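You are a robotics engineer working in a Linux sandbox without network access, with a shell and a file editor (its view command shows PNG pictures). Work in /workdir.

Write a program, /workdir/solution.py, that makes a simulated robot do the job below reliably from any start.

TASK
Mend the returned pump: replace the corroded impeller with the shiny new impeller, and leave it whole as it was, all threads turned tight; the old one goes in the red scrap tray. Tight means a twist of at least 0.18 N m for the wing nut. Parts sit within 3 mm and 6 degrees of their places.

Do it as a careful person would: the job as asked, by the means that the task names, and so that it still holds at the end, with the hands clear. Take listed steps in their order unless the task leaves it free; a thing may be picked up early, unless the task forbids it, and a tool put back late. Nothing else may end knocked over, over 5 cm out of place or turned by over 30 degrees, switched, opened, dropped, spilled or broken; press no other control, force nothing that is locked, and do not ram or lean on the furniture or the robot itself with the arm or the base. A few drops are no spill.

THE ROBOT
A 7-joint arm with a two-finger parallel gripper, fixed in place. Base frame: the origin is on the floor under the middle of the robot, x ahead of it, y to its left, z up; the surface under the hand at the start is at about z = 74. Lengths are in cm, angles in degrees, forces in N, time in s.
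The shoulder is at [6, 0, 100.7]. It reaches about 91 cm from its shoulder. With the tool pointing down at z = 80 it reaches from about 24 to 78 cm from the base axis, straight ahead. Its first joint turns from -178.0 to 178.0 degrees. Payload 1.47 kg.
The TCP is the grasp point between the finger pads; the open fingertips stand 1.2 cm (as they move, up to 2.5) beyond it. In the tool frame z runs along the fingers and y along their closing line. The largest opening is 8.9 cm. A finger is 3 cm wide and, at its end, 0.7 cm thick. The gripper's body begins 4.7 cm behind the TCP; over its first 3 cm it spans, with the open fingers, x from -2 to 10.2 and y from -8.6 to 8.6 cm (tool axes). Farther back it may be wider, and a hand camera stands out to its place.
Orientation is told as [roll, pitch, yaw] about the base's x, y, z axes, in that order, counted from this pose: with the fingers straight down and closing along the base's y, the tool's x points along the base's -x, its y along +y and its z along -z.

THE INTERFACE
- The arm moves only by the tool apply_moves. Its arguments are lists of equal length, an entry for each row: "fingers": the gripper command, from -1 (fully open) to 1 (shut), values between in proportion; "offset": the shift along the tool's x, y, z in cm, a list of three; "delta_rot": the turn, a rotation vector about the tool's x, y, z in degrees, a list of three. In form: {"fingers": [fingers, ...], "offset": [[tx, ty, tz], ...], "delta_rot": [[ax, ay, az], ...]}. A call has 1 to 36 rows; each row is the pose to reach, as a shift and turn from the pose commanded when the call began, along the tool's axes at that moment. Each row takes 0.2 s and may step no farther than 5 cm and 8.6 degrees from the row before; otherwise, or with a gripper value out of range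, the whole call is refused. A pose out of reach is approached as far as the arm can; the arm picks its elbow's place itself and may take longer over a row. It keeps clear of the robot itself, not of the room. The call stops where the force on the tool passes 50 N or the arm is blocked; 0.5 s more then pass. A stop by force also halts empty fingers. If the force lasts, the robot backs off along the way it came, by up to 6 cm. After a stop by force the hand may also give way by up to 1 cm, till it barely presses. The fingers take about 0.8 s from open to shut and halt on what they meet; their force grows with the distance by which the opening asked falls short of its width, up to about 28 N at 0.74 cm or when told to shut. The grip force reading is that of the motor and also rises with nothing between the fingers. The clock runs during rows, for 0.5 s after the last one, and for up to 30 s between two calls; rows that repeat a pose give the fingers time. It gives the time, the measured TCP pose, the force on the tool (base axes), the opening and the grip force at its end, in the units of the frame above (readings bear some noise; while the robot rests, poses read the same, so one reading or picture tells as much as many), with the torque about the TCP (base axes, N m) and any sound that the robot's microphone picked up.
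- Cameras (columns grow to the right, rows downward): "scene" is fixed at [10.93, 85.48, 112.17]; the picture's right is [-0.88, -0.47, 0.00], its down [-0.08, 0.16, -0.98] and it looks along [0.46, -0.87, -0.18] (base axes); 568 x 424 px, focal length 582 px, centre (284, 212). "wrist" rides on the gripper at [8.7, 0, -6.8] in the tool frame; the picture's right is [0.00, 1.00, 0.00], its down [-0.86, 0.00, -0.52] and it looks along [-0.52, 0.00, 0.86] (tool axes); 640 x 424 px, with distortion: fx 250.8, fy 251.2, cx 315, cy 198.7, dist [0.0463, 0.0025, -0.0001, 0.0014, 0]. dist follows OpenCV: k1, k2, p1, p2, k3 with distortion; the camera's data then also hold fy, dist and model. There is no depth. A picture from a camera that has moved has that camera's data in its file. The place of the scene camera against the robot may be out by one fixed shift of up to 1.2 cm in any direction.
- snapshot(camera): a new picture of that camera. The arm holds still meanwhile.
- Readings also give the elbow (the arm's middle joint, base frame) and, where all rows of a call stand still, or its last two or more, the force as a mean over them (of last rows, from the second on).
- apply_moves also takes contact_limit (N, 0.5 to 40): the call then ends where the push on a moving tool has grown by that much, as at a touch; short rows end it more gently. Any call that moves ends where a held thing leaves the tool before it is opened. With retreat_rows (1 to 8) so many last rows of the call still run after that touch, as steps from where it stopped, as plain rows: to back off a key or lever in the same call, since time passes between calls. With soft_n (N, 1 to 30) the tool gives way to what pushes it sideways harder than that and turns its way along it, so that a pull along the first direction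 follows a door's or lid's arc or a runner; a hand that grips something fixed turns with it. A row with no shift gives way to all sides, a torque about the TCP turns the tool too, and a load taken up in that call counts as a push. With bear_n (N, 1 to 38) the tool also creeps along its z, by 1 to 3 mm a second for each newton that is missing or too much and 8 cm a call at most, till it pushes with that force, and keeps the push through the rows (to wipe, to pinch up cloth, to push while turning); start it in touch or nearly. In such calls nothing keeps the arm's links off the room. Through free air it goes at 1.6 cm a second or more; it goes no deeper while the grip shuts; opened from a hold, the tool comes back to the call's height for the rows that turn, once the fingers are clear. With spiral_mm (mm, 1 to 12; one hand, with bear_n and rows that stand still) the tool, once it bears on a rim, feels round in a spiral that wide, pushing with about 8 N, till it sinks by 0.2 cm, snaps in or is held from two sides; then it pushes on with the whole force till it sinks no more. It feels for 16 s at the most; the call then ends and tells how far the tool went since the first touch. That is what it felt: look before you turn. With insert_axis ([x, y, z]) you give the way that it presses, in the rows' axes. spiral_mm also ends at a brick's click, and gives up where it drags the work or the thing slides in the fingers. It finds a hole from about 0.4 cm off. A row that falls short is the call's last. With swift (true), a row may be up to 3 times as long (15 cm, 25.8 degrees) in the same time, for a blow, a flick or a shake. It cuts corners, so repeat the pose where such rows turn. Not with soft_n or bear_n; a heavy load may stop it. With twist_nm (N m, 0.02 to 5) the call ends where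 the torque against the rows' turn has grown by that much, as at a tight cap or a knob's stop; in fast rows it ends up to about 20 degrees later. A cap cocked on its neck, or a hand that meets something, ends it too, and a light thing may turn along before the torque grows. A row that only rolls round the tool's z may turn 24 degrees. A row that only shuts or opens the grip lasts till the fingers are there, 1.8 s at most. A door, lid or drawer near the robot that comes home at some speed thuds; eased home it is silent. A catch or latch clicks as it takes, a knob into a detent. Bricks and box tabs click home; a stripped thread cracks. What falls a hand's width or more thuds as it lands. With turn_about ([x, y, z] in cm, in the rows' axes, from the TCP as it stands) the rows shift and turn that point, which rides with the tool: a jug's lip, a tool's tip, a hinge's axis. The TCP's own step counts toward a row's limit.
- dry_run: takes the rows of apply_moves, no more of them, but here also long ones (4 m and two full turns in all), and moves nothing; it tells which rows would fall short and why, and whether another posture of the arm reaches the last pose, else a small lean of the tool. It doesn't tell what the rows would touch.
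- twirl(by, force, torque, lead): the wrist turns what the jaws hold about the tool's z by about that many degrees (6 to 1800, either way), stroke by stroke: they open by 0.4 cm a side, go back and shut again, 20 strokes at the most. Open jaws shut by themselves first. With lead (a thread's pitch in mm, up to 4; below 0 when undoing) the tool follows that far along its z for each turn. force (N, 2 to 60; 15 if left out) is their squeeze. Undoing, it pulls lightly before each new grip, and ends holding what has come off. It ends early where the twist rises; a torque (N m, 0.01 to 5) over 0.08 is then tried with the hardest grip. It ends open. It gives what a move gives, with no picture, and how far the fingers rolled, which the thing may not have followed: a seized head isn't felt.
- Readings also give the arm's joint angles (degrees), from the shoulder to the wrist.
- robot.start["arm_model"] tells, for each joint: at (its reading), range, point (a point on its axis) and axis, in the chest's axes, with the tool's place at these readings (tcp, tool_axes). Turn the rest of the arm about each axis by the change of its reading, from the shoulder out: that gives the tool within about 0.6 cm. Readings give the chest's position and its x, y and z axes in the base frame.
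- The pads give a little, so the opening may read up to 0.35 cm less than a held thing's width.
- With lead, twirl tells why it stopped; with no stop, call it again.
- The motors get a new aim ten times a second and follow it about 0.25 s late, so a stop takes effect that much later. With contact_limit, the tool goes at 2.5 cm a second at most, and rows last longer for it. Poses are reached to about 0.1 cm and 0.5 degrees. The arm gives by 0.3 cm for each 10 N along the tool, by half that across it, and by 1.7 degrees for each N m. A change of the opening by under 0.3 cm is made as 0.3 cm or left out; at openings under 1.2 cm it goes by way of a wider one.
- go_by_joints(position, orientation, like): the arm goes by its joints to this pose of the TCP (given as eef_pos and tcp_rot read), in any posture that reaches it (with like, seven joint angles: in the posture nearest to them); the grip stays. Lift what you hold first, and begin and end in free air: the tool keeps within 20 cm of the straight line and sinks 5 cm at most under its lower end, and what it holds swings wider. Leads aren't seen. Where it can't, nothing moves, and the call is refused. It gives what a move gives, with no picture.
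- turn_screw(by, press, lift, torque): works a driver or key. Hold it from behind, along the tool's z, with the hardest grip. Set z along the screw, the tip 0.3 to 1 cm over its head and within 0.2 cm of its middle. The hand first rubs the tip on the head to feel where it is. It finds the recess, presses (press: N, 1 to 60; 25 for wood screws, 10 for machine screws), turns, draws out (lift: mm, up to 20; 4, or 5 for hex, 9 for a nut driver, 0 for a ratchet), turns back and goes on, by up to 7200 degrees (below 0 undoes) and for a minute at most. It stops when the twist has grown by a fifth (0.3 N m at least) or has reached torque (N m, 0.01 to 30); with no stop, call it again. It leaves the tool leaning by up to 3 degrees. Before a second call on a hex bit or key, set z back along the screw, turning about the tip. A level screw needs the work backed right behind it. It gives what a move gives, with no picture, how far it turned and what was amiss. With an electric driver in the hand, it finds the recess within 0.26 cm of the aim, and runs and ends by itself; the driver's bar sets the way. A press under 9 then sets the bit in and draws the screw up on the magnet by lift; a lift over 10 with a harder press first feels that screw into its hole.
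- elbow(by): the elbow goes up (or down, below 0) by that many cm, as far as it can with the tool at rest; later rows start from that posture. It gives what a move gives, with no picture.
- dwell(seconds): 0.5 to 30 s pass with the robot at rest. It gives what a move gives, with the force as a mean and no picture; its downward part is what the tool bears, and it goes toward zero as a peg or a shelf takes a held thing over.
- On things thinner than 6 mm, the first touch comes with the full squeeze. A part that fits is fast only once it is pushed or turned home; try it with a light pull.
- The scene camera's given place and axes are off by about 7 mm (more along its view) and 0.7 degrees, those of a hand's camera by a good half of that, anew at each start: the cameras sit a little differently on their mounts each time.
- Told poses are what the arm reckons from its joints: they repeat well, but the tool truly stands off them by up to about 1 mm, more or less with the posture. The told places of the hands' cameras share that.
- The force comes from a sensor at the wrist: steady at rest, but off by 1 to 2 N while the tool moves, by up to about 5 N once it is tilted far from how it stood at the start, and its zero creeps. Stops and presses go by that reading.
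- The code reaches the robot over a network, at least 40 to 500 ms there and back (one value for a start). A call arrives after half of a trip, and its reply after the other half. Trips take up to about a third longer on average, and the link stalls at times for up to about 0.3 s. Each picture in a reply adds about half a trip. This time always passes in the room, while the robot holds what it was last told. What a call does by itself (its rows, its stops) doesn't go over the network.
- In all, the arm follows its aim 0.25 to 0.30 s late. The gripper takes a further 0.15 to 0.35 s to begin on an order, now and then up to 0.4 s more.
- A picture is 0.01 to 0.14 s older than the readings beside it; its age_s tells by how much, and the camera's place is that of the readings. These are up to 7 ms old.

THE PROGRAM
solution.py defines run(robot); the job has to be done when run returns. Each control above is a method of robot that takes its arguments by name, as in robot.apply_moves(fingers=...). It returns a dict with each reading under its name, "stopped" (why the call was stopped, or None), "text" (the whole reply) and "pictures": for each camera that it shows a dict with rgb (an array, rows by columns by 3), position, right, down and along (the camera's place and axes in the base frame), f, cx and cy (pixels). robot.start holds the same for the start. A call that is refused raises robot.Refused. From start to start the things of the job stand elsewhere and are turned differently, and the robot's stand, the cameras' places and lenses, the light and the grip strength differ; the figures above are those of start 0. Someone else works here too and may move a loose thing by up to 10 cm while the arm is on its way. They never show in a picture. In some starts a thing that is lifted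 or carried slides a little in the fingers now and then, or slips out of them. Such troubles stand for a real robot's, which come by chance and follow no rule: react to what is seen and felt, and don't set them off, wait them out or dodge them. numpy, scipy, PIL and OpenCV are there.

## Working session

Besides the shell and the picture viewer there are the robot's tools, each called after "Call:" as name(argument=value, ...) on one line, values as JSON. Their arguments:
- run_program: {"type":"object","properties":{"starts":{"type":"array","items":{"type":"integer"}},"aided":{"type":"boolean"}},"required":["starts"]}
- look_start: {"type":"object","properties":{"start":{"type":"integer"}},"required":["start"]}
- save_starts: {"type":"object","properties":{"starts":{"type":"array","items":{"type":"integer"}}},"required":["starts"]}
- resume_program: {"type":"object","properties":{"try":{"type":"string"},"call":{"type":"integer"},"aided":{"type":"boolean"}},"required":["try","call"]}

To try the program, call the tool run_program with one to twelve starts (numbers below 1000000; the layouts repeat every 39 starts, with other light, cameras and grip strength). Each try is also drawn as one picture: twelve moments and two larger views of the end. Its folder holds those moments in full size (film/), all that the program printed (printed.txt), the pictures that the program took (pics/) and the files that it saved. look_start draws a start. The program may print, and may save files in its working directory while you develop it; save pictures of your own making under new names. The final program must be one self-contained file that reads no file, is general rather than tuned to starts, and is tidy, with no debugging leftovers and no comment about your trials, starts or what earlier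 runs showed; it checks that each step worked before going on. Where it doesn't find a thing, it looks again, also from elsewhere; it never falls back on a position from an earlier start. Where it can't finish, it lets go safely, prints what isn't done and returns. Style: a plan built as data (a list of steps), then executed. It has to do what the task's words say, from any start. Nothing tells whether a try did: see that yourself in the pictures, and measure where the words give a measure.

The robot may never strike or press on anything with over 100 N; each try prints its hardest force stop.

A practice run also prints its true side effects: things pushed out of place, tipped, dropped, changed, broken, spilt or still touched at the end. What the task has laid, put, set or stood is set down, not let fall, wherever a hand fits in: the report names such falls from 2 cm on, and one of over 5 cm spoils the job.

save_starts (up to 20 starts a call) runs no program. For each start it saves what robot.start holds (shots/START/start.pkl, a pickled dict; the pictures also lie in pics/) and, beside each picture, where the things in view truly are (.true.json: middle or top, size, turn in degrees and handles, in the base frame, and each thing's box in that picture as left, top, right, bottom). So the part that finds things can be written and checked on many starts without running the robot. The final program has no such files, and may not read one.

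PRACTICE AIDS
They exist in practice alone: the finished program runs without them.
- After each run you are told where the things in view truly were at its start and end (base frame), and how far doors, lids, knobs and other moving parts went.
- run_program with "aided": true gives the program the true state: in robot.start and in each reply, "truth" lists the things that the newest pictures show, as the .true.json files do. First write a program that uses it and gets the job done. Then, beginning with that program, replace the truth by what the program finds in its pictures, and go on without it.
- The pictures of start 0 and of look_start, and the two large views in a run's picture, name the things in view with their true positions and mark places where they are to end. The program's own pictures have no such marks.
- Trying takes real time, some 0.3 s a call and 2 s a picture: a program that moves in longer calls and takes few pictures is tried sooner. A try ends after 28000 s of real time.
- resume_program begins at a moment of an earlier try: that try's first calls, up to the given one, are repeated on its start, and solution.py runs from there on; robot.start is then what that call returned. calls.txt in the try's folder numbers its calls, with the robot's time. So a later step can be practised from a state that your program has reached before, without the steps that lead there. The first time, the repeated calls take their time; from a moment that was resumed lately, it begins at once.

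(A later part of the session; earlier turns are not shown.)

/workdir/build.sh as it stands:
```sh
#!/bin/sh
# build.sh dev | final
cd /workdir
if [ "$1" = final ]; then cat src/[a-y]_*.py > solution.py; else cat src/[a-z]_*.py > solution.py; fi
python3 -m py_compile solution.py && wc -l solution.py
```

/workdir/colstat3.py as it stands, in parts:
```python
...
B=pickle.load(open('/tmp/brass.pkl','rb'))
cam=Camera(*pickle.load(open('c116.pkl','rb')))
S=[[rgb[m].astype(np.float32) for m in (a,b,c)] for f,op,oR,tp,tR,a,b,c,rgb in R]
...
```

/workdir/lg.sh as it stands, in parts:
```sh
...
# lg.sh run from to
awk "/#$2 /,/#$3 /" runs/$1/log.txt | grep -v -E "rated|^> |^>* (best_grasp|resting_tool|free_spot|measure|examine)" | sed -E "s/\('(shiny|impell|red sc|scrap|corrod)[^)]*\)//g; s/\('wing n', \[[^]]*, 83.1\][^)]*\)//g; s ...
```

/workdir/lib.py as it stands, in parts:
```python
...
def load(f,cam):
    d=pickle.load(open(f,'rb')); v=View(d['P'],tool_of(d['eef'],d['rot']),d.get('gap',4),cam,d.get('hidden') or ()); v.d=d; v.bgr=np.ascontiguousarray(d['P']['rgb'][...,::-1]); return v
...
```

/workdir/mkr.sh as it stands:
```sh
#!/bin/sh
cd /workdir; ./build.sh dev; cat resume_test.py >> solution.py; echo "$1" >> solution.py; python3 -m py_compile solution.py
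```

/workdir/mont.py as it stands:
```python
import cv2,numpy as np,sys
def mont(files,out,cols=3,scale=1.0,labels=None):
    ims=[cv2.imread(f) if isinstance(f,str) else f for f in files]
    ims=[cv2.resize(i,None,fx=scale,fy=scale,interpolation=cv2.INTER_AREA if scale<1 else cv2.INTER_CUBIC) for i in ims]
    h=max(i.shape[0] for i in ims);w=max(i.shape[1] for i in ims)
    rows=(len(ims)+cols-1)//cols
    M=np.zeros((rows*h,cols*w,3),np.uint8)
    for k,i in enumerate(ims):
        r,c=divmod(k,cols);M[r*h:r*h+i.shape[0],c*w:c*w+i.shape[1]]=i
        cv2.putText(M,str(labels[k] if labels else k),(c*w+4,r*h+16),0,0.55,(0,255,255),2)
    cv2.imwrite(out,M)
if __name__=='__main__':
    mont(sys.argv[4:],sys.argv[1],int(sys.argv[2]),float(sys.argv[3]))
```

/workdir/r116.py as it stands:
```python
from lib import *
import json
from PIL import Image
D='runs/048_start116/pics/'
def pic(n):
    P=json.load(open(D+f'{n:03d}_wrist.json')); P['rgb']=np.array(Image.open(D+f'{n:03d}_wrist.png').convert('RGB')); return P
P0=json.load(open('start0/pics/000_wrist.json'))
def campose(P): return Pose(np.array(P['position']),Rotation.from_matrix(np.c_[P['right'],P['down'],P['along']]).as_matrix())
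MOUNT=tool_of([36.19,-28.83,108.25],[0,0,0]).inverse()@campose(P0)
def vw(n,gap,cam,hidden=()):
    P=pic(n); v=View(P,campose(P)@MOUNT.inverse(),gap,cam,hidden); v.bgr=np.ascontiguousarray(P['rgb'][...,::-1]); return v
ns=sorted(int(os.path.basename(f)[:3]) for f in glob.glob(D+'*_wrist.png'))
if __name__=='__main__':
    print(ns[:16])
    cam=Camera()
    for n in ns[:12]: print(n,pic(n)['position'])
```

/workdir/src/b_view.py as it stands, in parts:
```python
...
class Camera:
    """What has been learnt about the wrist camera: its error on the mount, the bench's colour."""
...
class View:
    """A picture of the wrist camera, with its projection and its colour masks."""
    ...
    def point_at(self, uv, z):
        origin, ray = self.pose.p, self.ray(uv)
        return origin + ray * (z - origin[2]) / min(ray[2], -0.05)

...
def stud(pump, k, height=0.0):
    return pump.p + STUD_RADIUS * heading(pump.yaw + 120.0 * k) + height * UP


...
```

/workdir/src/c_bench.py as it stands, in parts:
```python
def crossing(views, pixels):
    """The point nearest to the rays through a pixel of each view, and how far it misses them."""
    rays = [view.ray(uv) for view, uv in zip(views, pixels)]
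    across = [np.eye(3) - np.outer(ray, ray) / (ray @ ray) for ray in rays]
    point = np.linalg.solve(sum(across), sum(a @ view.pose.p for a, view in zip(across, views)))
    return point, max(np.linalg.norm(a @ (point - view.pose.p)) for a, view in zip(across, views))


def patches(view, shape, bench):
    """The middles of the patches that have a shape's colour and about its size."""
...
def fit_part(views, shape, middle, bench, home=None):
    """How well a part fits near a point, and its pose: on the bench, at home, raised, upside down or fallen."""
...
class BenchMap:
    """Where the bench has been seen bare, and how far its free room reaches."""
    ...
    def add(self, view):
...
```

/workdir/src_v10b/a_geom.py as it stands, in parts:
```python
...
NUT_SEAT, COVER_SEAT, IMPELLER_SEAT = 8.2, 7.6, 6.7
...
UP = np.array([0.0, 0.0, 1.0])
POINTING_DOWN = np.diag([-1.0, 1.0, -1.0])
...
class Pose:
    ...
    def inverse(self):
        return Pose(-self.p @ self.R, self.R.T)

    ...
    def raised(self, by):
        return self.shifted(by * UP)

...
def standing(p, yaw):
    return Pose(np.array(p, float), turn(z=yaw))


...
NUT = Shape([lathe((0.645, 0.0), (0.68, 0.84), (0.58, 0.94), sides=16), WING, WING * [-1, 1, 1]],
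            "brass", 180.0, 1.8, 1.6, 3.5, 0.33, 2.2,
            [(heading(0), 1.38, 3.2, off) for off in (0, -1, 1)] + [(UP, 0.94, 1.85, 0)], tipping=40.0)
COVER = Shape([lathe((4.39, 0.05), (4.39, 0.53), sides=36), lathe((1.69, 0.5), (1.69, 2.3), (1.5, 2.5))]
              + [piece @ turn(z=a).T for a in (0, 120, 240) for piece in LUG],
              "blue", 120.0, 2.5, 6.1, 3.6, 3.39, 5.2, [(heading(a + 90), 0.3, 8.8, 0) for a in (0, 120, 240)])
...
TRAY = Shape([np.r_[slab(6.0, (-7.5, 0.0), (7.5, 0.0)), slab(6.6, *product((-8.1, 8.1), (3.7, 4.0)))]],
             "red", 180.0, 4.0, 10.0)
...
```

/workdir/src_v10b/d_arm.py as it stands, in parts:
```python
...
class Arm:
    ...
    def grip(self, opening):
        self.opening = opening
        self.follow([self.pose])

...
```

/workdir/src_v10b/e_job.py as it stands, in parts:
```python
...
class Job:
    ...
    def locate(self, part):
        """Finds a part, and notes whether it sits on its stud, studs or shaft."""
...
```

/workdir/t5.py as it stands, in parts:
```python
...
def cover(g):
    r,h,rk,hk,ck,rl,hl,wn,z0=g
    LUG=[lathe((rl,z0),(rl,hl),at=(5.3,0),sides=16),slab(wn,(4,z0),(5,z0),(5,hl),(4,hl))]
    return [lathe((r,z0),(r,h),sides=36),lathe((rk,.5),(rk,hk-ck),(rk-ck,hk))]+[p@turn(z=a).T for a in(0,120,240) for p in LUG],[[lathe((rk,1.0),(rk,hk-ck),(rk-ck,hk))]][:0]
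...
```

```bash
cd /workdir && cat > r116d.py <<'E'
from r116 import *
cam=Camera(*pickle.load(open('c116.pkl','rb')))
v=vw(401,3.6,cam)
print([v.point_at(uv,75.0) for uv in patches(v,NUT,74.0)], [v.point_at(uv,75.0) for uv in patches(v,COVER,74.0)])
views=[vw(n,3.6,cam) for n in (404,406)]
f,p=fit_part(views,TRAY,np.array([33,-60,76.0]),74.0); print(f,p.p,p.yaw)
views=[vw(n,0,cam) for n in (47,49)]
for pr in product(*(patches(v,TRAY,74.0) for v in views)):
    m=crossing(views,pr); print(m); f,p=fit_part(views,TRAY,m[0],74.0); print(f,p.p,p.yaw)
E
python3 r116d.py
```

```text
[array([ 62.75, -31.28,  75.  ]), array([ 43.95, -28.12,  75.  ]), array([ 33.45, -45.49,  75.  ]), array([ 68.68, -74.8 ,  75.  ]), array([-22.08, -61.61,  75.  ]), array([ 13.65, -97.  ,  75.  ])] [array([ 51.2 , -17.98,  75.  ]), array([ 51.86, -42.85,  75.  ]), array([ 79.13, -84.02,  75.  ]), array([ 42.63, -75.19,  75.  ]), array([ 83.05, -99.29,  75.  ]), array([ 27.09, -95.88,  75.  ])]
0.2849990894559241 [ 33.15 -61.22  74.  ] -224.61599044100225
```

```bash
cd /workdir && cat > t116.py <<'E'
SEED=1
def setup(job):
    import json
    from PIL import Image
    D='/workdir/runs/048_start116/pics/'; cam=job.arm.camera
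    cam.error,cam.grey=pickle.load(open('/workdir/c116.pkl','rb'))
    campose=lambda P:Pose(np.array(P['position']),Rotation.from_matrix(np.c_[P['right'],P['down'],P['along']]).as_matrix())
    mount=Pose(np.array([36.19,-28.83,108.25]),POINTING_DOWN).inverse()@campose(json.load(open('/workdir/start0/pics/000_wrist.json')))
    job.pump=standing([50.75,-44.05,74.0],14.64); job.map=BenchMap(job.pump.p)
    for n in (18,21,23,25,28,30,33):
        P=json.load(open(D+f'{n:03d}_wrist.json')); P['rgb']=np.array(Image.open(D+f'{n:03d}_wrist.png').convert('RGB'))
        job.map.add(View(P,campose(P)@mount.inverse(),0.0,cam))
    for k,(nut,p) in enumerate(zip(job.nuts,([62.75,-31.28,74],[43.95,-28.12,74],[33.45,-45.49,74]))):
        nut.pose=standing(p,0.); nut.mounted=False; nut.home=standing(stud(job.pump,k,NUT_SEAT),90.)
    job.cover.home=job.pump.raised(COVER_SEAT); job.cover.pose=standing([51.2,-18,74],0.); job.cover.mounted=False
    job.old.home=job.new.home=standing(job.pump.p+IMPELLER_SEAT*UP,0.); job.old.mounted=False
    job.arm.grip(3.6); job.locate(job.tray); job.locate(job.new)
    job.old.pose=standing([42.,-50.,86.],0.)
def STEPS(job, drop, first): return [('r',setup,(job,)),('t',job.carry,(job.old,job.pull_off,job.scrap))]
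E
./mkr.sh "$(cat t116.py)"
```

```text
1604 solution.py
```

Call:
resume_program(try="048_start116", call=331)

```text
start 116: the program ran to its end; ended at 742 s after 56 calls; force stops 0; side effects: none; picture: runs/049_start116/film.png
truly, at the start (base frame, cm): shiny new impeller middle [53.5, -31.4, 75.1], turned 44.0 degrees; impeller cover middle [50.3, -43.2, 82.8], turned -135.0 degrees; wing nut middle [49.5, -49.0, 83.1], turned -135.0 degrees; wing nut middle [56.0, -42.5, 83.1], turned -135.0 degrees; wing nut middle [47.2, -40.1, 83.1], turned -135.0 degrees
truly, at the end (base frame, cm): shiny new impeller middle [53.5, -31.4, 75.1], turned 44.0 degrees; impeller cover middle [50.2, -17.7, 75.3], turned -109.0 degrees; wing nut middle [33.5, -45.6, 74.9], turned 30.0 degrees; wing nut middle [62.9, -30.9, 74.9], turned -120.0 degrees; wing nut middle [43.9, -28.1, 74.9], turned 60.0 degrees; corroded impeller middle [33.2, -62.0, 75.5], turned -51.0 degrees; scrap top [34.0, -62.3, 74.4], turned -127.0 degrees; red scrap tray middle [34.0, -62.3, 76.0], turned -127.0 degrees; leaflet middle [62.3, -68.1, 87.3], turned -152.0 degrees
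The pump is mended.
```

```bash
cd /workdir && grep -v rated runs/049_start116/log.txt | sed -E "s/ t [0-9.]+ / /; s/'contact_limit'/cl/; s/: the force on the tool changed by as much//; s/  +/ /g" | cut -c1-170 | sed -n '/> carry/,$p' | head -70
```

```text
> carry corroded impeller . .
>> locate corroded impeller
>>> examine corroded impeller [ 42. -50. 86.]
 #17 apply 29 [42.38, -47.63, 89.6] [-0.1, 0.0, 79.2] F [0.0, 0.5, -0.3] T -0.02 E 123 gap 3.6 0.0 J [-31, 30, -26, 90, 14, 62, 39] 
 #18 elbow 0 {'by': 15} [42.38, -47.61, 89.63] [0.1, 0.1, 79.3] F [0.1, 0.6, -0.2] T -0.02 E 124 gap 3.6 0.1 J [-52, 28, 0, 90, 0, 61, 48] ['out of reach, approached as f
 #19 SNAP p007
 #20 apply 13 [44.27, -50.48, 89.63] [0.1, 0.0, -11.1] F [-0.2, 0.3, -0.3] T -0.02 E 121 gap 3.6 0.1 J [-40, 36, -17, 78, 11, 66, 131] 
 #21 SNAP p008
<<<< fit_part [0.61,P(34.76,-52.93,76.78 y38.9 t61.2)]
<<< examine True P(34.76,-52.93,76.78 y38.9 t61.2)
>>> examine corroded impeller [ 34.76 -52.93 76.78]
 #22 apply 7 [36.72, -51.56, 89.62] [0.1, 0.0, 33.1] F [-0.3, -0.2, -0.8] T -0.02 E 123 gap 3.6 0.1 J [-51, 29, -10, 89, 5, 61, 84] 
 #23 SNAP p009
 #24 apply 24 [32.66, -54.29, 89.64] [0.2, -0.2, -146.7] F [0.0, -0.4, -0.1] T -0.02 E 123 gap 3.6 0.1 J [-77, 30, 17, 88, -10, 62, -90] 
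 #25 SNAP p010
<<<< fit_part [0.75,P(34.76,-52.96,76.71 y17.2 t64.9)]
<<< examine True P(34.76,-52.96,76.71 y17.2 t64.9)
>> pick_up corroded impeller
>>> best_grasp corroded impeller
<<< best_grasp G(P(36.89,-50.61,79.34 y-120.3 t24.3) w2.2 d2.9 lean-20) P(34.76,-52.96,76.71 y17.2 t64.9)
 #26 apply 1 [32.67, -54.29, 89.66] [0.2, -0.2, -146.8] F [0.3, -0.2, -0.1] T -0.02 E 123 gap 3.6 0.0 J [-77, 30, 17, 88, -10, 62, -90] 
 #27 apply 5 [36.86, -50.57, 89.53] [0.1, -0.2, -120.3] F [0.3, 0.2, -0.3] T -0.02 E 124 gap 3.6 0.1 J [-77, 28, 22, 92, -12, 61, -110] 
 #28 apply 5 [36.85, -50.65, 90.02] [-14.7, -19.7, -115.4] F [-0.9, 0.3, -0.5] T 0.03 E 122 gap 3.6 0.0 J [-63, 32, 17, 86, -34, 73, -96] 
 #29 apply 15 {cl: 5} [36.86, -50.61, 83.36] [-14.7, -19.6, -115.4] F [-1.5, 0.0, -0.2] T 0.03 E 120 gap 3.6 0.1 J [-62, 37, 16, 89, -36, 66, -92] 
>>> measure corroded impeller
 #30 SNAP p011
<<< measure True P(34.89,-52.93,76.71 y17.2 t64.9)
 #31 apply 6 {cl: 5} [37.79, -50.15, 81.41] [-14.7, -19.6, -115.4] F [-0.9, 0.3, -0.7] T 0.03 E 120 gap 3.6 0.1 J [-61, 39, 15, 89, -37, 64, -90] 
 #32 apply 2 [37.78, -50.15, 81.41] [-14.7, -19.6, -115.4] F [-1.1, 0.3, -0.6] T 0.04 E 120 gap 3.6 0.0 J [-61, 39, 15, 89, -37, 64, -90] 
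 #33 apply 6 {cl: 5} [37.04, -50.64, 79.37] [-14.7, -19.6, -115.4] F [-0.8, 0.3, -0.6] T 0.02 E 119 gap 3.6 0.1 J [-62, 41, 14, 89, -38, 62, -90] 
>>> close_on corroded impeller 2.21
 #34 apply 1 [37.03, -50.63, 79.4] [-14.8, -19.6, -115.4] F [-1.4, 0.9, 0.3] T 0.03 E 119 gap 2.16 27.0 J [-62, 41, 14, 89, -38, 62, -90] 
>>> lift corroded impeller
 #35 apply 5 [37.58, -50.37, 80.73] [-14.7, -19.5, -115.4] F [-1.1, 0.8, -1.8] T 0.06 E 119 gap 2.16 26.5 J [-61, 40, 15, 89, -37, 64, -90] 
>> scrap corroded impeller
 #36 apply 4 [37.59, -50.28, 90.96] [-14.8, -19.6, -115.4] F [-0.8, 0.8, -2.2] T 0.05 E 122 gap 2.16 26.6 J [-61, 32, 16, 84, -33, 74, -97] 
 #37 apply 5 [37.56, -50.31, 91.23] [0.0, -0.1, -120.2] F [0.0, 0.3, -1.8] T -0.02 E 124 gap 2.16 27.2 J [-77, 28, 24, 90, -13, 63, -109] 
 #38 apply 6 [33.6, -62.5, 91.23] [0.0, 0.0, -151.8] F [-0.2, 0.4, -1.7] T -0.02 E 115 gap 2.16 27.0 J [-73, 50, 14, 53, -11, 78, -89] 
>>> measure scrap tray
 #39 SNAP p012
<<< measure True P(33.70,-62.53,74.00 y52.1 t0.0)
>>> set_down corroded impeller [ 33.22 -61.65 74.4 ] [0,-8,8,-16]
>>>> resting_tool corroded impeller [ 33.22 -61.65 74.4 ] [0,-8,8,-16]
<<<< resting_tool P(33.82,-61.06,78.68 y45.0 t142.0) P(34.89,-52.93,76.71 y17.2 t64.9)
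 #40 apply 22 [33.81, -61.06, 91.3] [0.0, 0.2, 45.0] F [0.0, 0.3, -1.7] T -0.01 E 117 gap 2.16 27.2 J [-59, 45, -11, 60, 8, 74, 65] 
 #41 apply 6 [33.82, -61.03, 90.13] [-0.3, 38.2, 44.9] F [-0.6, 0.1, -2.3] T 0.05 E 119 gap 2.16 27.0 J [-33, 41, -29, 82, -22, 54, 91] 
 #42 elbow 0 {'by': 15} [33.84, -61.05, 90.1] [-0.3, 38.2, 44.9] F [-0.8, 0.1, -2.0] T 0.05 E 119 gap 2.16 27.1 J [-40, 40, -20, 81, -29, 56, 95] ['out of reach, approach
 #43 apply 21 {cl: 5} [33.84, -61.04, 80.19] [-0.3, 38.1, 45.0] F [-1.0, 0.3, -2.2] T 0.08 E 116 gap 2.16 27.0 J [-41, 48, -19, 83, -31, 47, 102] 
 #44 apply 24 {cl: 2.5} [33.82, -61.09, 78.4] [-0.2, 38.1, 44.9] F [-0.5, 0.5, -1.9] T 0.06 E 115 gap 2.16 26.2 J [-41, 50, -19, 82, -31, 46, 103] STOP row 18 
>>>> let_go corroded impeller
 #45 apply 1 [33.8, -61.06, 78.39] [-0.3, 38.1, 44.9] F [-0.8, 0.3, -0.5] T 0.07 E 115 gap 3.6 0.0 J [-41, 50, -19, 83, -31, 46, 103] 
 #46 apply 3 [35.54, -59.31, 81.56] [-0.3, 38.1, 45.0] F [-1.4, 0.5, -1.0] T 0.12 E 117 gap 3.6 0.0 J [-38, 46, -19, 84, -31, 49, 103] 
>>> locate scrap tray
>>>> examine scrap tray [ 33.7 -62.53 74. ]
 #47 apply 3 [35.59, -59.33, 89.93] [-0.3, 38.1, 45.0] F [-1.3, 0.5, -0.8] T 0.11 E 120 gap 3.6 0.0 J [-37, 39, -20, 82, -29, 57, 97] 
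 #48 apply 6 [35.55, -59.28, 89.89] [0.1, 0.2, 44.8] F [-0.4, 0.4, -0.6] T -0.01 E 118 gap 3.6 0.0 J [-60, 43, -4, 66, 3, 70, 70] 
 #49 apply 5 [31.45, -61.5, 99.57] [0.1, -0.1, 28.3] F [-0.5, 0.3, -0.7] T -0.01 E 117 gap 3.6 0.1 J [-63, 45, -8, 46, 6, 88, 81] 
 #50 SNAP p013
 #51 apply 24 [34.23, -60.49, 99.5] [0.0, 0.0, -151.8] F [-0.4, 0.1, -0.6] T -0.01 E 116 gap 3.6 0.0 J [-73, 47, 19, 45, -14, 89, -87] 
 #52 SNAP p014
<<<<< fit_part [0.94,P(33.68,-62.56,74.00 y52.1 t0.0)]
<<<< examine True P(33.68,-62.56,74.00 y52.1 t0.0)
>>> locate corroded impeller
>>>> examine corroded impeller [ 33.31 -61.62 74.4 ]
 #53 apply 5 [31.15, -62.79, 89.62] [0.0, 0.1, -151.8] F [0.2, 0.6, -0.7] T -0.01 E 116 gap 3.6 0.0 J [-78, 48, 18, 59, -14, 74, -90] 
 #54 SNAP p015
 #55 apply 24 [35.51, -60.42, 89.66] [0.0, 0.0, 28.3] F [-0.5, 0.2, -0.4] T -0.02 E 117 gap 3.6 0.1 J [-58, 46, -10, 61, 7, 72, 84] 
 #56 SNAP p016
<<<<< fit_part [0.88,P(32.98,-62.22,74.37 y0.0 t0.0)]
<<<< examine True P(32.98,-62.22,74.37 y-180.0 t0.0)
```

View /workdir/runs/049_start116/film.png

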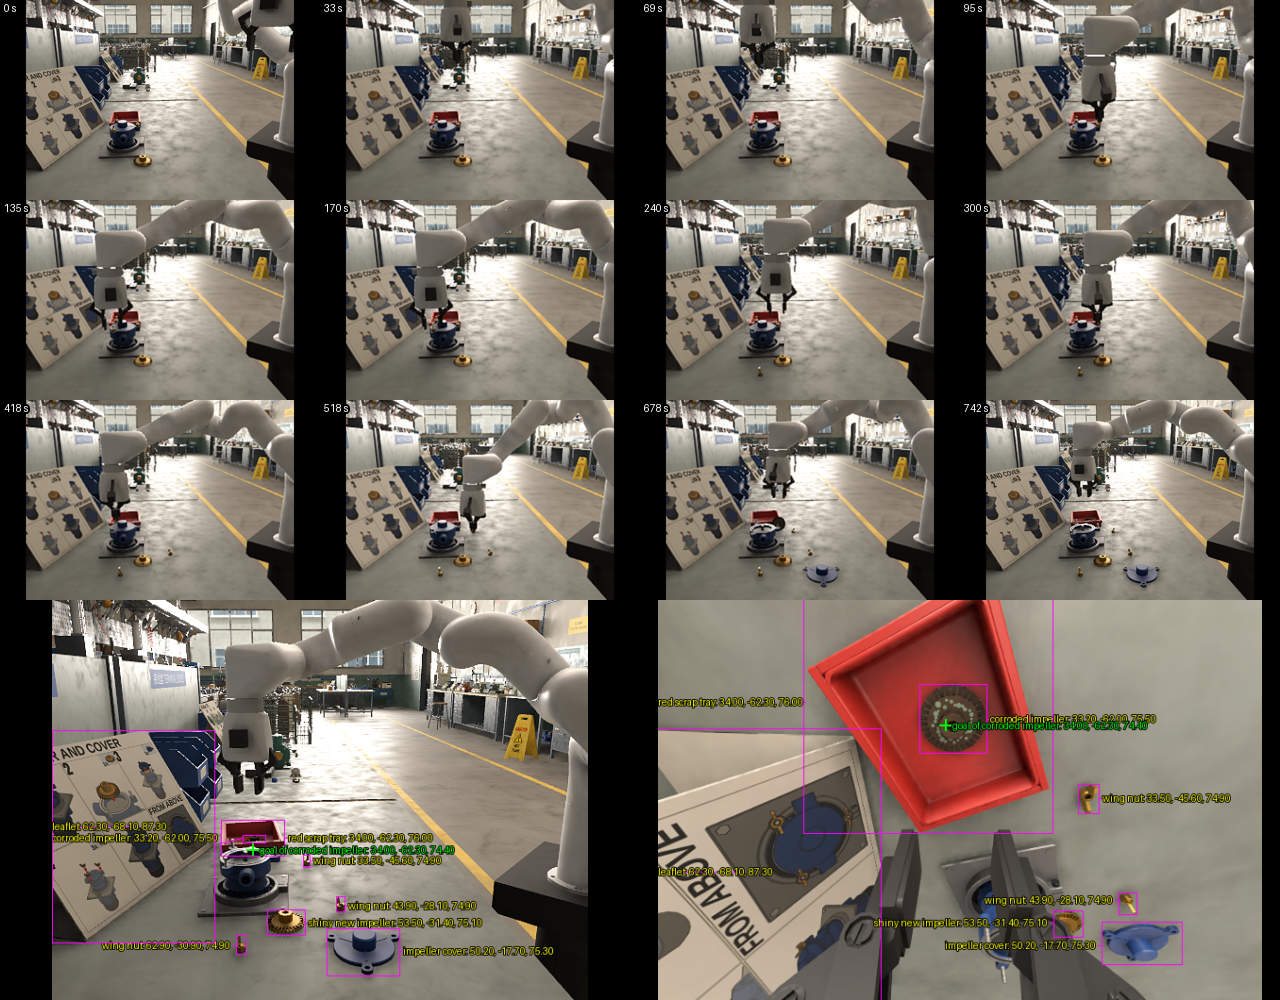

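```bash
cd /workdir && ./build.sh final && rm -rf src_v11 && cp -r src src_v11 && md5sum solution.py && awk 'length>120' solution.py | wc -l && (python3 -m pyflakes solution.py 2>&1 | head -5); grep -n -i -E "open\(|pickle|truth|import " solution.py
```

```text
1537 solution.py
15751cb282cdd3713cf7036583e0bbab  solution.py
0
python3.13: No module named pyflakes
5:from contextlib import suppress
6:from dataclasses import dataclass, field
7:from itertools import product
9:import cv2
10:import numpy as np
11:from scipy.optimize import least_squares
12:from scipy.spatial.transform import Rotation
```

Call:
run_program(starts=[121,122,123,124,125,126,127,128,129,130,131,132])

```text
start 121: the program ran to its end; ended at 1188 s after 672 calls; force stops 0; side effects: none; picture: runs/050_start121/film.png
truly, at the start (base frame, cm): shiny new impeller middle [42.4, -11.7, 75.1], turned -130.0 degrees; impeller cover middle [61.2, 5.0, 82.8], turned -90.0 degrees; wing nut middle [64.7, 0.4, 83.1], turned -90.0 degrees; wing nut middle [64.7, 9.6, 83.1], turned -90.0 degrees; wing nut middle [56.7, 5.0, 83.1], turned -90.0 degrees; scrap top [63.0, -19.0, 74.4], turned -87.0 degrees; red scrap tray middle [63.0, -19.0, 76.0], turned -87.0 degrees
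truly, at the end (base frame, cm): impeller cover middle [61.2, 5.0, 82.8], turned -89.0 degrees; wing nut middle [64.7, 0.4, 83.1], turned 101.0 degrees; wing nut middle [64.7, 9.6, 83.1], turned -68.0 degrees; wing nut middle [56.7, 5.0, 83.1], turned 109.0 degrees; corroded impeller middle [62.1, -18.7, 75.5], turned -12.0 degrees; scrap top [63.0, -19.0, 74.4], turned -87.0 degrees; red scrap tray middle [63.0, -19.0, 76.0], turned -87.0 degrees
The pump is mended.

start 122: the program ran to its end; ended at 1216 s after 672 calls; force stops 0; side effects: none; picture: runs/050_start122/film.png
truly, at the start (base frame, cm): shiny new impeller middle [59.0, 23.7, 75.1], turned 94.0 degrees; impeller cover middle [61.2, 10.0, 82.8], turned -90.0 degrees; wing nut middle [64.7, 5.4, 83.1], turned -90.0 degrees; wing nut middle [64.7, 14.6, 83.1], turned -90.0 degrees; wing nut middle [56.7, 10.0, 83.1], turned -90.0 degrees; scrap top [63.0, -14.0, 74.4], turned -87.0 degrees; red scrap tray middle [63.0, -14.0, 76.0], turned -87.0 degrees
truly, at the end (base frame, cm): impeller cover middle [61.2, 10.0, 82.8], turned -90.0 degrees; wing nut middle [64.7, 5.4, 83.1], turned 106.0 degrees; wing nut middle [64.7, 14.6, 83.1], turned 111.0 degrees; wing nut middle [56.7, 10.0, 83.1], turned -72.0 degrees; corroded impeller middle [61.9, -13.8, 75.5], turned -159.0 degrees; red scrap tray middle [63.0, -14.0, 76.0], turned -87.0 degrees; leaflet middle [89.5, -6.9, 87.3], turned -99.0 degrees
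The pump is mended.

start 123: the program ran to its end; ended at 1284 s after 699 calls; force stops 0; side effects: none; picture: runs/050_start123/film.png
truly, at the start (base frame, cm): shiny new impeller middle [63.9, 15.9, 75.1], turned -43.0 degrees; impeller cover middle [71.1, 0.0, 82.8], turned -90.0 degrees; wing nut middle [74.6, -4.6, 83.1], turned -90.0 degrees; wing nut middle [74.7, 4.6, 83.1], turned -90.0 degrees; wing nut middle [66.7, 0.0, 83.1], turned -90.0 degrees; scrap top [73.0, -24.0, 74.4], turned -87.0 degrees
truly, at the end (base frame, cm): impeller cover middle [71.1, -0.1, 82.8], turned -90.0 degrees; wing nut middle [74.6, -4.6, 83.1], turned -76.0 degrees; wing nut middle [74.7, 4.6, 83.1], turned 111.0 degrees; wing nut middle [66.7, 0.0, 83.1], turned 101.0 degrees; corroded impeller middle [72.0, -23.6, 75.5], turned -34.0 degrees; scrap top [73.0, -24.0, 74.4], turned -87.0 degrees; red scrap tray middle [73.0, -24.0, 76.0], turned -87.0 degrees; leaflet middle [94.9, -22.8, 87.3], turned -86.0 degrees
The pump is mended.

start 124: the program ran to its end; ended at 1283 s after 674 calls; force stops 0; side effects: none; picture: runs/050_start124/film.png
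truly, at the start (base frame, cm): shiny new impeller middle [41.3, 25.9, 75.1], turned 46.0 degrees; impeller cover middle [61.2, 10.0, 82.8], turned -90.0 degrees; wing nut middle [64.7, 5.4, 83.1], turned -90.0 degrees; wing nut middle [64.7, 14.6, 83.1], turned -90.0 degrees; wing nut middle [56.7, 10.0, 83.1], turned -90.0 degrees; scrap top [63.0, -14.0, 74.4], turned -87.0 degrees
truly, at the end (base frame, cm): impeller cover middle [61.2, 10.0, 82.8], turned -90.0 degrees; wing nut middle [64.7, 5.4, 83.1], turned 101.0 degrees; wing nut middle [64.7, 14.6, 83.1], turned 106.0 degrees; wing nut middle [56.7, 10.0, 83.1], turned -73.0 degrees; corroded impeller middle [62.0, -13.9, 75.5], turned -174.0 degrees; red scrap tray middle [63.0, -14.0, 76.0], turned -87.0 degrees; leaflet middle [85.4, -2.8, 87.3], turned -91.0 degrees
The pump is mended.

start 125: the program ran to its end; ended at 1240 s after 651 calls; force stops 0; side effects: none; picture: runs/050_start125/film.png
truly, at the start (base frame, cm): shiny new impeller middle [68.1, -29.2, 75.1], turned -134.0 degrees; impeller cover middle [57.4, -36.2, 82.8], turned -135.0 degrees; wing nut middle [56.6, -41.9, 83.1], turned -135.0 degrees; wing nut middle [63.1, -35.4, 83.1], turned -135.0 degrees; wing nut middle [54.2, -33.0, 83.1], turned -135.0 degrees; scrap top [41.7, -54.4, 74.4], turned -132.0 degrees; red scrap tray middle [41.7, -54.4, 76.0], turned -132.0 degrees
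truly, at the end (base frame, cm): impeller cover middle [57.3, -36.2, 82.8], turned -135.0 degrees; wing nut middle [56.6, -41.9, 83.1], turned -120.0 degrees; wing nut middle [63.1, -35.4, 83.1], turned -119.0 degrees; wing nut middle [54.2, -33.0, 83.1], turned -123.0 degrees; corroded impeller middle [41.0, -53.5, 75.5], turned 138.0 degrees; red scrap tray middle [41.7, -54.4, 76.0], turned -132.0 degrees; leaflet middle [59.1, -68.3, 87.3], turned -146.0 degrees
The pump is mended.

start 126: the program ran to its end; ended at 1365 s after 674 calls; force stops 0; side effects: none; picture: runs/050_start126/film.png
truly, at the start (base frame, cm): shiny new impeller middle [72.7, -6.5, 75.1], turned -115.0 degrees; impeller cover middle [61.1, -5.0, 82.8], turned -90.0 degrees; wing nut middle [64.6, -9.6, 83.1], turned -90.0 degrees; wing nut middle [64.6, -0.4, 83.1], turned -90.0 degrees; wing nut middle [56.7, -5.0, 83.1], turned -90.0 degrees; scrap top [63.0, -29.0, 74.4], turned -87.0 degrees
truly, at the end (base frame, cm): impeller cover middle [61.1, -5.1, 82.8], turned -90.0 degrees; wing nut middle [64.6, -9.6, 83.1], turned 103.0 degrees; wing nut middle [64.6, -0.4, 83.1], turned 111.0 degrees; wing nut middle [56.7, -5.0, 83.1], turned 86.0 degrees; corroded impeller middle [62.0, -28.6, 75.5], turned -145.0 degrees; scrap top [63.0, -29.0, 74.4], turned -87.0 degrees; red scrap tray middle [63.0, -29.0, 76.0], turned -87.0 degrees; leaflet middle [88.8, -19.9, 87.3], turned -89.0 degrees
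The pump is mended.

start 127: the program ran to its end; ended at 1299 s after 699 calls; force stops 0; side effects: none; picture: runs/050_start127/film.png
truly, at the start (base frame, cm): shiny new impeller middle [78.8, 13.3, 75.1], turned -67.0 degrees; impeller cover middle [66.2, 5.0, 82.8], turned -90.0 degrees; wing nut middle [69.7, 0.4, 83.1], turned -90.0 degrees; wing nut middle [69.7, 9.6, 83.1], turned -90.0 degrees; wing nut middle [61.7, 5.0, 83.1], turned -90.0 degrees; scrap top [68.0, -19.0, 74.4], turned -87.0 degrees
truly, at the end (base frame, cm): impeller cover middle [66.2, 5.0, 82.8], turned -90.0 degrees; wing nut middle [69.7, 0.4, 83.1], turned 104.0 degrees; wing nut middle [69.7, 9.6, 83.1], turned -71.0 degrees; wing nut middle [61.7, 5.0, 83.1], turned 100.0 degrees; corroded impeller middle [67.1, -18.9, 75.5], turned -166.0 degrees; scrap top [68.0, -19.0, 74.4], turned -87.0 degrees; red scrap tray middle [68.0, -19.0, 76.0], turned -87.0 degrees
The pump is mended.

start 128: the program ran to its end; ended at 1390 s after 701 calls; force stops 0; side effects: none; picture: runs/050_start128/film.png
truly, at the start (base frame, cm): shiny new impeller middle [66.9, 21.6, 75.1], turned -71.0 degrees; impeller cover middle [61.1, 0.0, 82.8], turned -90.0 degrees; wing nut middle [64.7, -4.6, 83.1], turned -90.0 degrees; wing nut middle [64.7, 4.6, 83.1], turned -90.0 degrees; wing nut middle [56.7, 0.0, 83.1], turned -90.0 degrees; scrap top [63.0, -24.0, 74.4], turned -87.0 degrees; red scrap tray middle [63.0, -24.0, 76.0], turned -87.0 degrees
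truly, at the end (base frame, cm): impeller cover middle [61.2, 0.0, 82.8], turned -90.0 degrees; wing nut middle [64.7, -4.6, 83.1], turned 100.0 degrees; wing nut middle [64.7, 4.6, 83.1], turned -75.0 degrees; wing nut middle [56.7, 0.0, 83.1], turned 101.0 degrees; corroded impeller middle [62.1, -23.7, 75.5], turned -90.0 degrees; scrap top [63.0, -24.0, 74.4], turned -87.0 degrees; red scrap tray middle [63.0, -24.0, 76.0], turned -87.0 degrees; leaflet middle [87.7, -8.2, 87.3], turned -104.0 degrees
The pump is mended.

start 129: the program ran to its end; ended at 1205 s after 653 calls; force stops 0; side effects: none; picture: runs/050_start129/film.png
truly, at the start (base frame, cm): shiny new impeller middle [73.1, 8.9, 75.1], turned 98.0 degrees; impeller cover middle [66.1, -5.0, 82.8], turned -90.0 degrees; wing nut middle [69.6, -9.6, 83.1], turned -90.0 degrees; wing nut middle [69.6, -0.4, 83.1], turned -90.0 degrees; wing nut middle [61.7, -5.0, 83.1], turned -90.0 degrees; scrap top [68.0, -29.0, 74.4], turned -87.0 degrees
truly, at the end (base frame, cm): impeller cover middle [66.1, -5.0, 82.8], turned -90.0 degrees; wing nut middle [69.6, -9.6, 83.1], turned 106.0 degrees; wing nut middle [69.6, -0.4, 83.1], turned -73.0 degrees; wing nut middle [61.7, -5.0, 83.1], turned 103.0 degrees; corroded impeller middle [66.9, -28.5, 75.5], turned -145.0 degrees; red scrap tray middle [68.0, -29.0, 76.0], turned -87.0 degrees
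The pump is mended.

start 130: the program ran to its end; ended at 1360 s after 710 calls; force stops 0; side effects: none; picture: runs/050_start130/film.png
truly, at the start (base frame, cm): shiny new impeller middle [52.3, 13.4, 75.1], turned -59.0 degrees; impeller cover middle [66.1, 0.0, 82.8], turned -90.0 degrees; wing nut middle [69.7, -4.6, 83.1], turned -90.0 degrees; wing nut middle [69.7, 4.6, 83.1], turned -90.0 degrees; wing nut middle [61.7, 0.0, 83.1], turned -90.0 degrees; scrap top [68.0, -24.0, 74.4], turned -87.0 degrees
truly, at the end (base frame, cm): impeller cover middle [66.1, 0.0, 82.8], turned -90.0 degrees; wing nut middle [69.7, -4.6, 83.1], turned 106.0 degrees; wing nut middle [69.7, 4.6, 83.1], turned 109.0 degrees; wing nut middle [61.7, 0.0, 83.1], turned 109.0 degrees; corroded impeller middle [66.9, -23.7, 75.5], turned -149.0 degrees; scrap top [68.0, -24.0, 74.4], turned -87.0 degrees; red scrap tray middle [68.0, -24.0, 76.0], turned -87.0 degrees; leaflet middle [90.1, -12.5, 87.3], turned -84.0 degrees
The pump is mended.

start 131: the program ran to its end; ended at 1183 s after 669 calls; force stops 0; side effects: none; picture: runs/050_start131/film.png
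truly, at the start (base frame, cm): shiny new impeller middle [56.9, 20.1, 75.1], turned 169.0 degrees; impeller cover middle [61.1, 0.0, 82.8], turned -90.0 degrees; wing nut middle [64.6, -4.6, 83.1], turned -90.0 degrees; wing nut middle [64.7, 4.6, 83.1], turned -90.0 degrees; wing nut middle [56.7, 0.0, 83.1], turned -90.0 degrees; scrap top [63.0, -24.0, 74.4], turned -87.0 degrees; red scrap tray middle [63.0, -24.0, 76.0], turned -87.0 degrees
truly, at the end (base frame, cm): impeller cover middle [61.1, -0.1, 82.8], turned -90.0 degrees; wing nut middle [64.6, -4.6, 83.1], turned 93.0 degrees; wing nut middle [64.7, 4.6, 83.1], turned -75.0 degrees; wing nut middle [56.7, 0.0, 83.1], turned 103.0 degrees; corroded impeller middle [61.9, -23.7, 75.5], turned -150.0 degrees; red scrap tray middle [63.0, -24.0, 76.0], turned -87.0 degrees; leaflet middle [85.7, -22.5, 87.3], turned -94.0 degrees
The pump is mended.

start 132: the program ran to its end; ended at 1374 s after 677 calls; force stops 0; side effects: none; picture: runs/050_start132/film.png
truly, at the start (base frame, cm): shiny new impeller middle [49.8, -2.3, 75.1], turned -106.0 degrees; impeller cover middle [61.1, 0.0, 82.8], turned -90.0 degrees; wing nut middle [64.7, -4.6, 83.1], turned -90.0 degrees; wing nut middle [64.7, 4.6, 83.1], turned -90.0 degrees; wing nut middle [56.7, 0.0, 83.1], turned -90.0 degrees; scrap top [63.0, -24.0, 74.4], turned -87.0 degrees; red scrap tray middle [63.0, -24.0, 76.0], turned -87.0 degrees
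truly, at the end (base frame, cm): impeller cover middle [61.2, 0.1, 82.8], turned -90.0 degrees; wing nut middle [64.7, -4.6, 83.1], turned 105.0 degrees; wing nut middle [64.6, 4.6, 83.1], turned -70.0 degrees; wing nut middle [56.7, 0.0, 83.1], turned 107.0 degrees; corroded impeller middle [62.1, -23.7, 75.5], turned -90.0 degrees; red scrap tray middle [63.0, -24.0, 76.0], turned -87.0 degrees; leaflet middle [85.1, -8.3, 87.3], turned -103.0 degrees
The pump is mended.
```

```bash
cd /workdir && md5sum solution.py runs/050_start121/solution.py runs/050_start132/solution.py && cat runs/050_start*/printed.txt | sort | uniq -c && python3 - <<'E'
import glob,cv2,collections
from mont import mont
ims=[];lab=[]
for d in sorted(glob.glob('runs/050_start*')):
    L=[l.split() for l in open(d+'/calls.txt')]
    c=collections.Counter(l[3] for l in L if len(l)>3)
    print(d[-3:],dict(c),'snaps at',[int(l[0]) for l in L if len(l)>3 and l[3]=='snapshot' and int(l[0])>45])
    im=cv2.imread(d+'/film.png'); ims.append(im[600:,640:]); lab.append(d[-3:])
mont(ims,'m.png',3,0.8,lab)
E
```

```text
15751cb282cdd3713cf7036583e0bbab  solution.py
15751cb282cdd3713cf7036583e0bbab  runs/050_start121/solution.py
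15751cb282cdd3713cf7036583e0bbab  runs/050_start132/solution.py
     12 The pump is mended.
121 {'apply_moves': 610, 'go_by_joints': 1, 'snapshot': 45, 'elbow': 16} snaps at [115, 194, 274, 276, 280, 291, 305, 315, 331, 340, 342, 344, 346, 348, 351, 356, 388, 391, 394, 398, 419, 422, 427, 501, 503, 507, 584, 587, 592]
122 {'apply_moves': 612, 'go_by_joints': 1, 'snapshot': 43, 'elbow': 16} snaps at [115, 187, 267, 283, 294, 311, 319, 321, 323, 325, 327, 329, 333, 361, 385, 388, 390, 393, 413, 415, 419, 498, 501, 506, 585, 588, 593]
123 {'apply_moves': 641, 'go_by_joints': 1, 'snapshot': 54, 'elbow': 3} snaps at [123, 203, 279, 281, 294, 309, 319, 335, 343, 345, 347, 349, 351, 353, 358, 386, 389, 391, 394, 416, 418, 422, 497, 499, 503, 582, 584, 588, 598, 600, 602, 604, 608, 618, 620, 624]
124 {'apply_moves': 615, 'go_by_joints': 1, 'snapshot': 46, 'elbow': 12} snaps at [47, 118, 190, 269, 284, 294, 311, 319, 321, 323, 325, 328, 331, 336, 366, 390, 393, 395, 398, 419, 421, 425, 504, 506, 510, 587, 590, 595]
125 {'apply_moves': 592, 'go_by_joints': 4, 'snapshot': 46, 'elbow': 9} snaps at [47, 49, 51, 122, 195, 269, 286, 297, 313, 321, 323, 325, 327, 329, 331, 335, 365, 369, 371, 374, 393, 396, 401, 479, 481, 485, 566, 568, 572]
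126 {'apply_moves': 611, 'go_by_joints': 1, 'snapshot': 49, 'elbow': 13} snaps at [47, 49, 127, 206, 286, 302, 312, 328, 336, 338, 340, 342, 344, 346, 351, 382, 385, 388, 391, 410, 413, 418, 423, 425, 427, 429, 433, 507, 509, 513, 591, 593, 597]
127 {'apply_moves': 639, 'go_by_joints': 1, 'snapshot': 46, 'elbow': 13} snaps at [111, 191, 271, 286, 297, 315, 317, 320, 327, 338, 340, 342, 344, 346, 348, 354, 388, 412, 415, 418, 421, 443, 446, 451, 529, 531, 535, 616, 619, 623]
128 {'apply_moves': 627, 'go_by_joints': 1, 'snapshot': 53, 'elbow': 20} snaps at [46, 49, 129, 131, 135, 146, 225, 305, 320, 330, 346, 354, 357, 359, 361, 364, 366, 370, 375, 377, 379, 381, 385, 413, 416, 419, 422, 441, 444, 449, 528, 531, 536, 615, 618, 623]
129 {'apply_moves': 601, 'go_by_joints': 1, 'snapshot': 44, 'elbow': 7} snaps at [123, 202, 281, 297, 307, 324, 332, 334, 336, 338, 341, 343, 347, 373, 376, 378, 382, 403, 406, 410, 486, 488, 492, 573, 575, 579]
130 {'apply_moves': 639, 'go_by_joints': 1, 'snapshot': 55, 'elbow': 15} snaps at [123, 202, 283, 299, 309, 329, 332, 334, 336, 340, 345, 347, 351, 358, 366, 368, 370, 372, 375, 377, 381, 411, 414, 416, 419, 429, 431, 434, 454, 457, 461, 540, 543, 548, 625, 628, 632]
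131 {'apply_moves': 602, 'go_by_joints': 1, 'snapshot': 46, 'elbow': 20} snaps at [46, 48, 50, 52, 55, 133, 212, 292, 308, 320, 337, 345, 347, 349, 351, 354, 356, 360, 385, 388, 391, 394, 413, 416, 420, 499, 501, 505, 585, 587, 591]
132 {'apply_moves': 617, 'go_by_joints': 1, 'snapshot': 47, 'elbow': 12} snaps at [47, 126, 206, 208, 212, 223, 303, 319, 330, 347, 355, 358, 360, 362, 364, 366, 370, 400, 404, 407, 410, 429, 431, 435, 510, 512, 516, 594, 596, 600]
```

View /workdir/m.png

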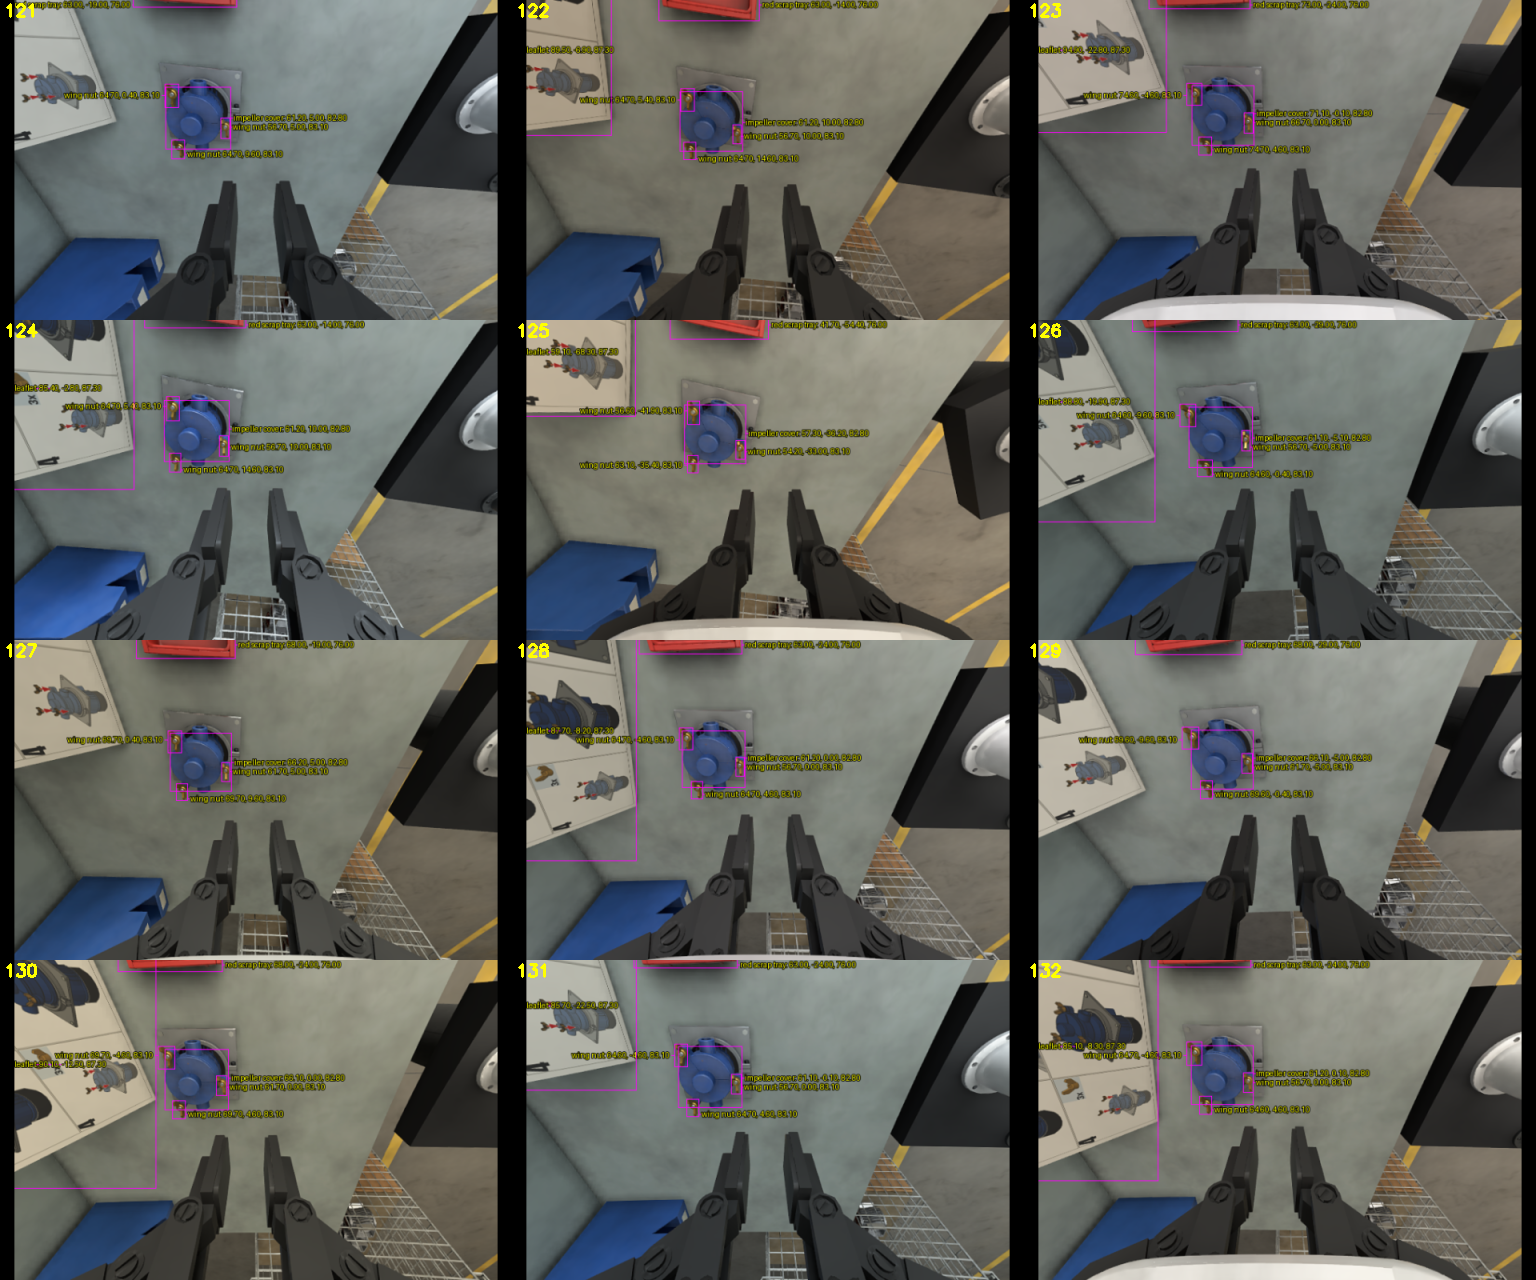

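```bash
cd /workdir && python3 - <<'E'
import glob,cv2,os
from mont import mont
ev={121:[274,276,280],123:[598,600,608],126:[423,425,433],127:[315,317,327],128:[129,131,135,375,377,385],130:[329,334,340,345,347,351,429,431,434],132:[206,208,212]}
ims=[];lab=[]
for s,calls in ev.items():
    d=f'runs/050_start{s}'
    snaps=[int(l.split()[0]) for l in open(d+'/calls.txt') if l.strip().endswith('snapshot')]
    fs=sorted(glob.glob(d+'/pics/*_wrist.png'))[1:]
    assert len(fs)==len(snaps),(s,len(fs),len(snaps))
    for c in calls: ims.append(fs[snaps.index(c)]); lab.append(f'{s} #{c}')
mont(ims,'m.png',6,0.5,lab)
E
```

```text
(no output)
```

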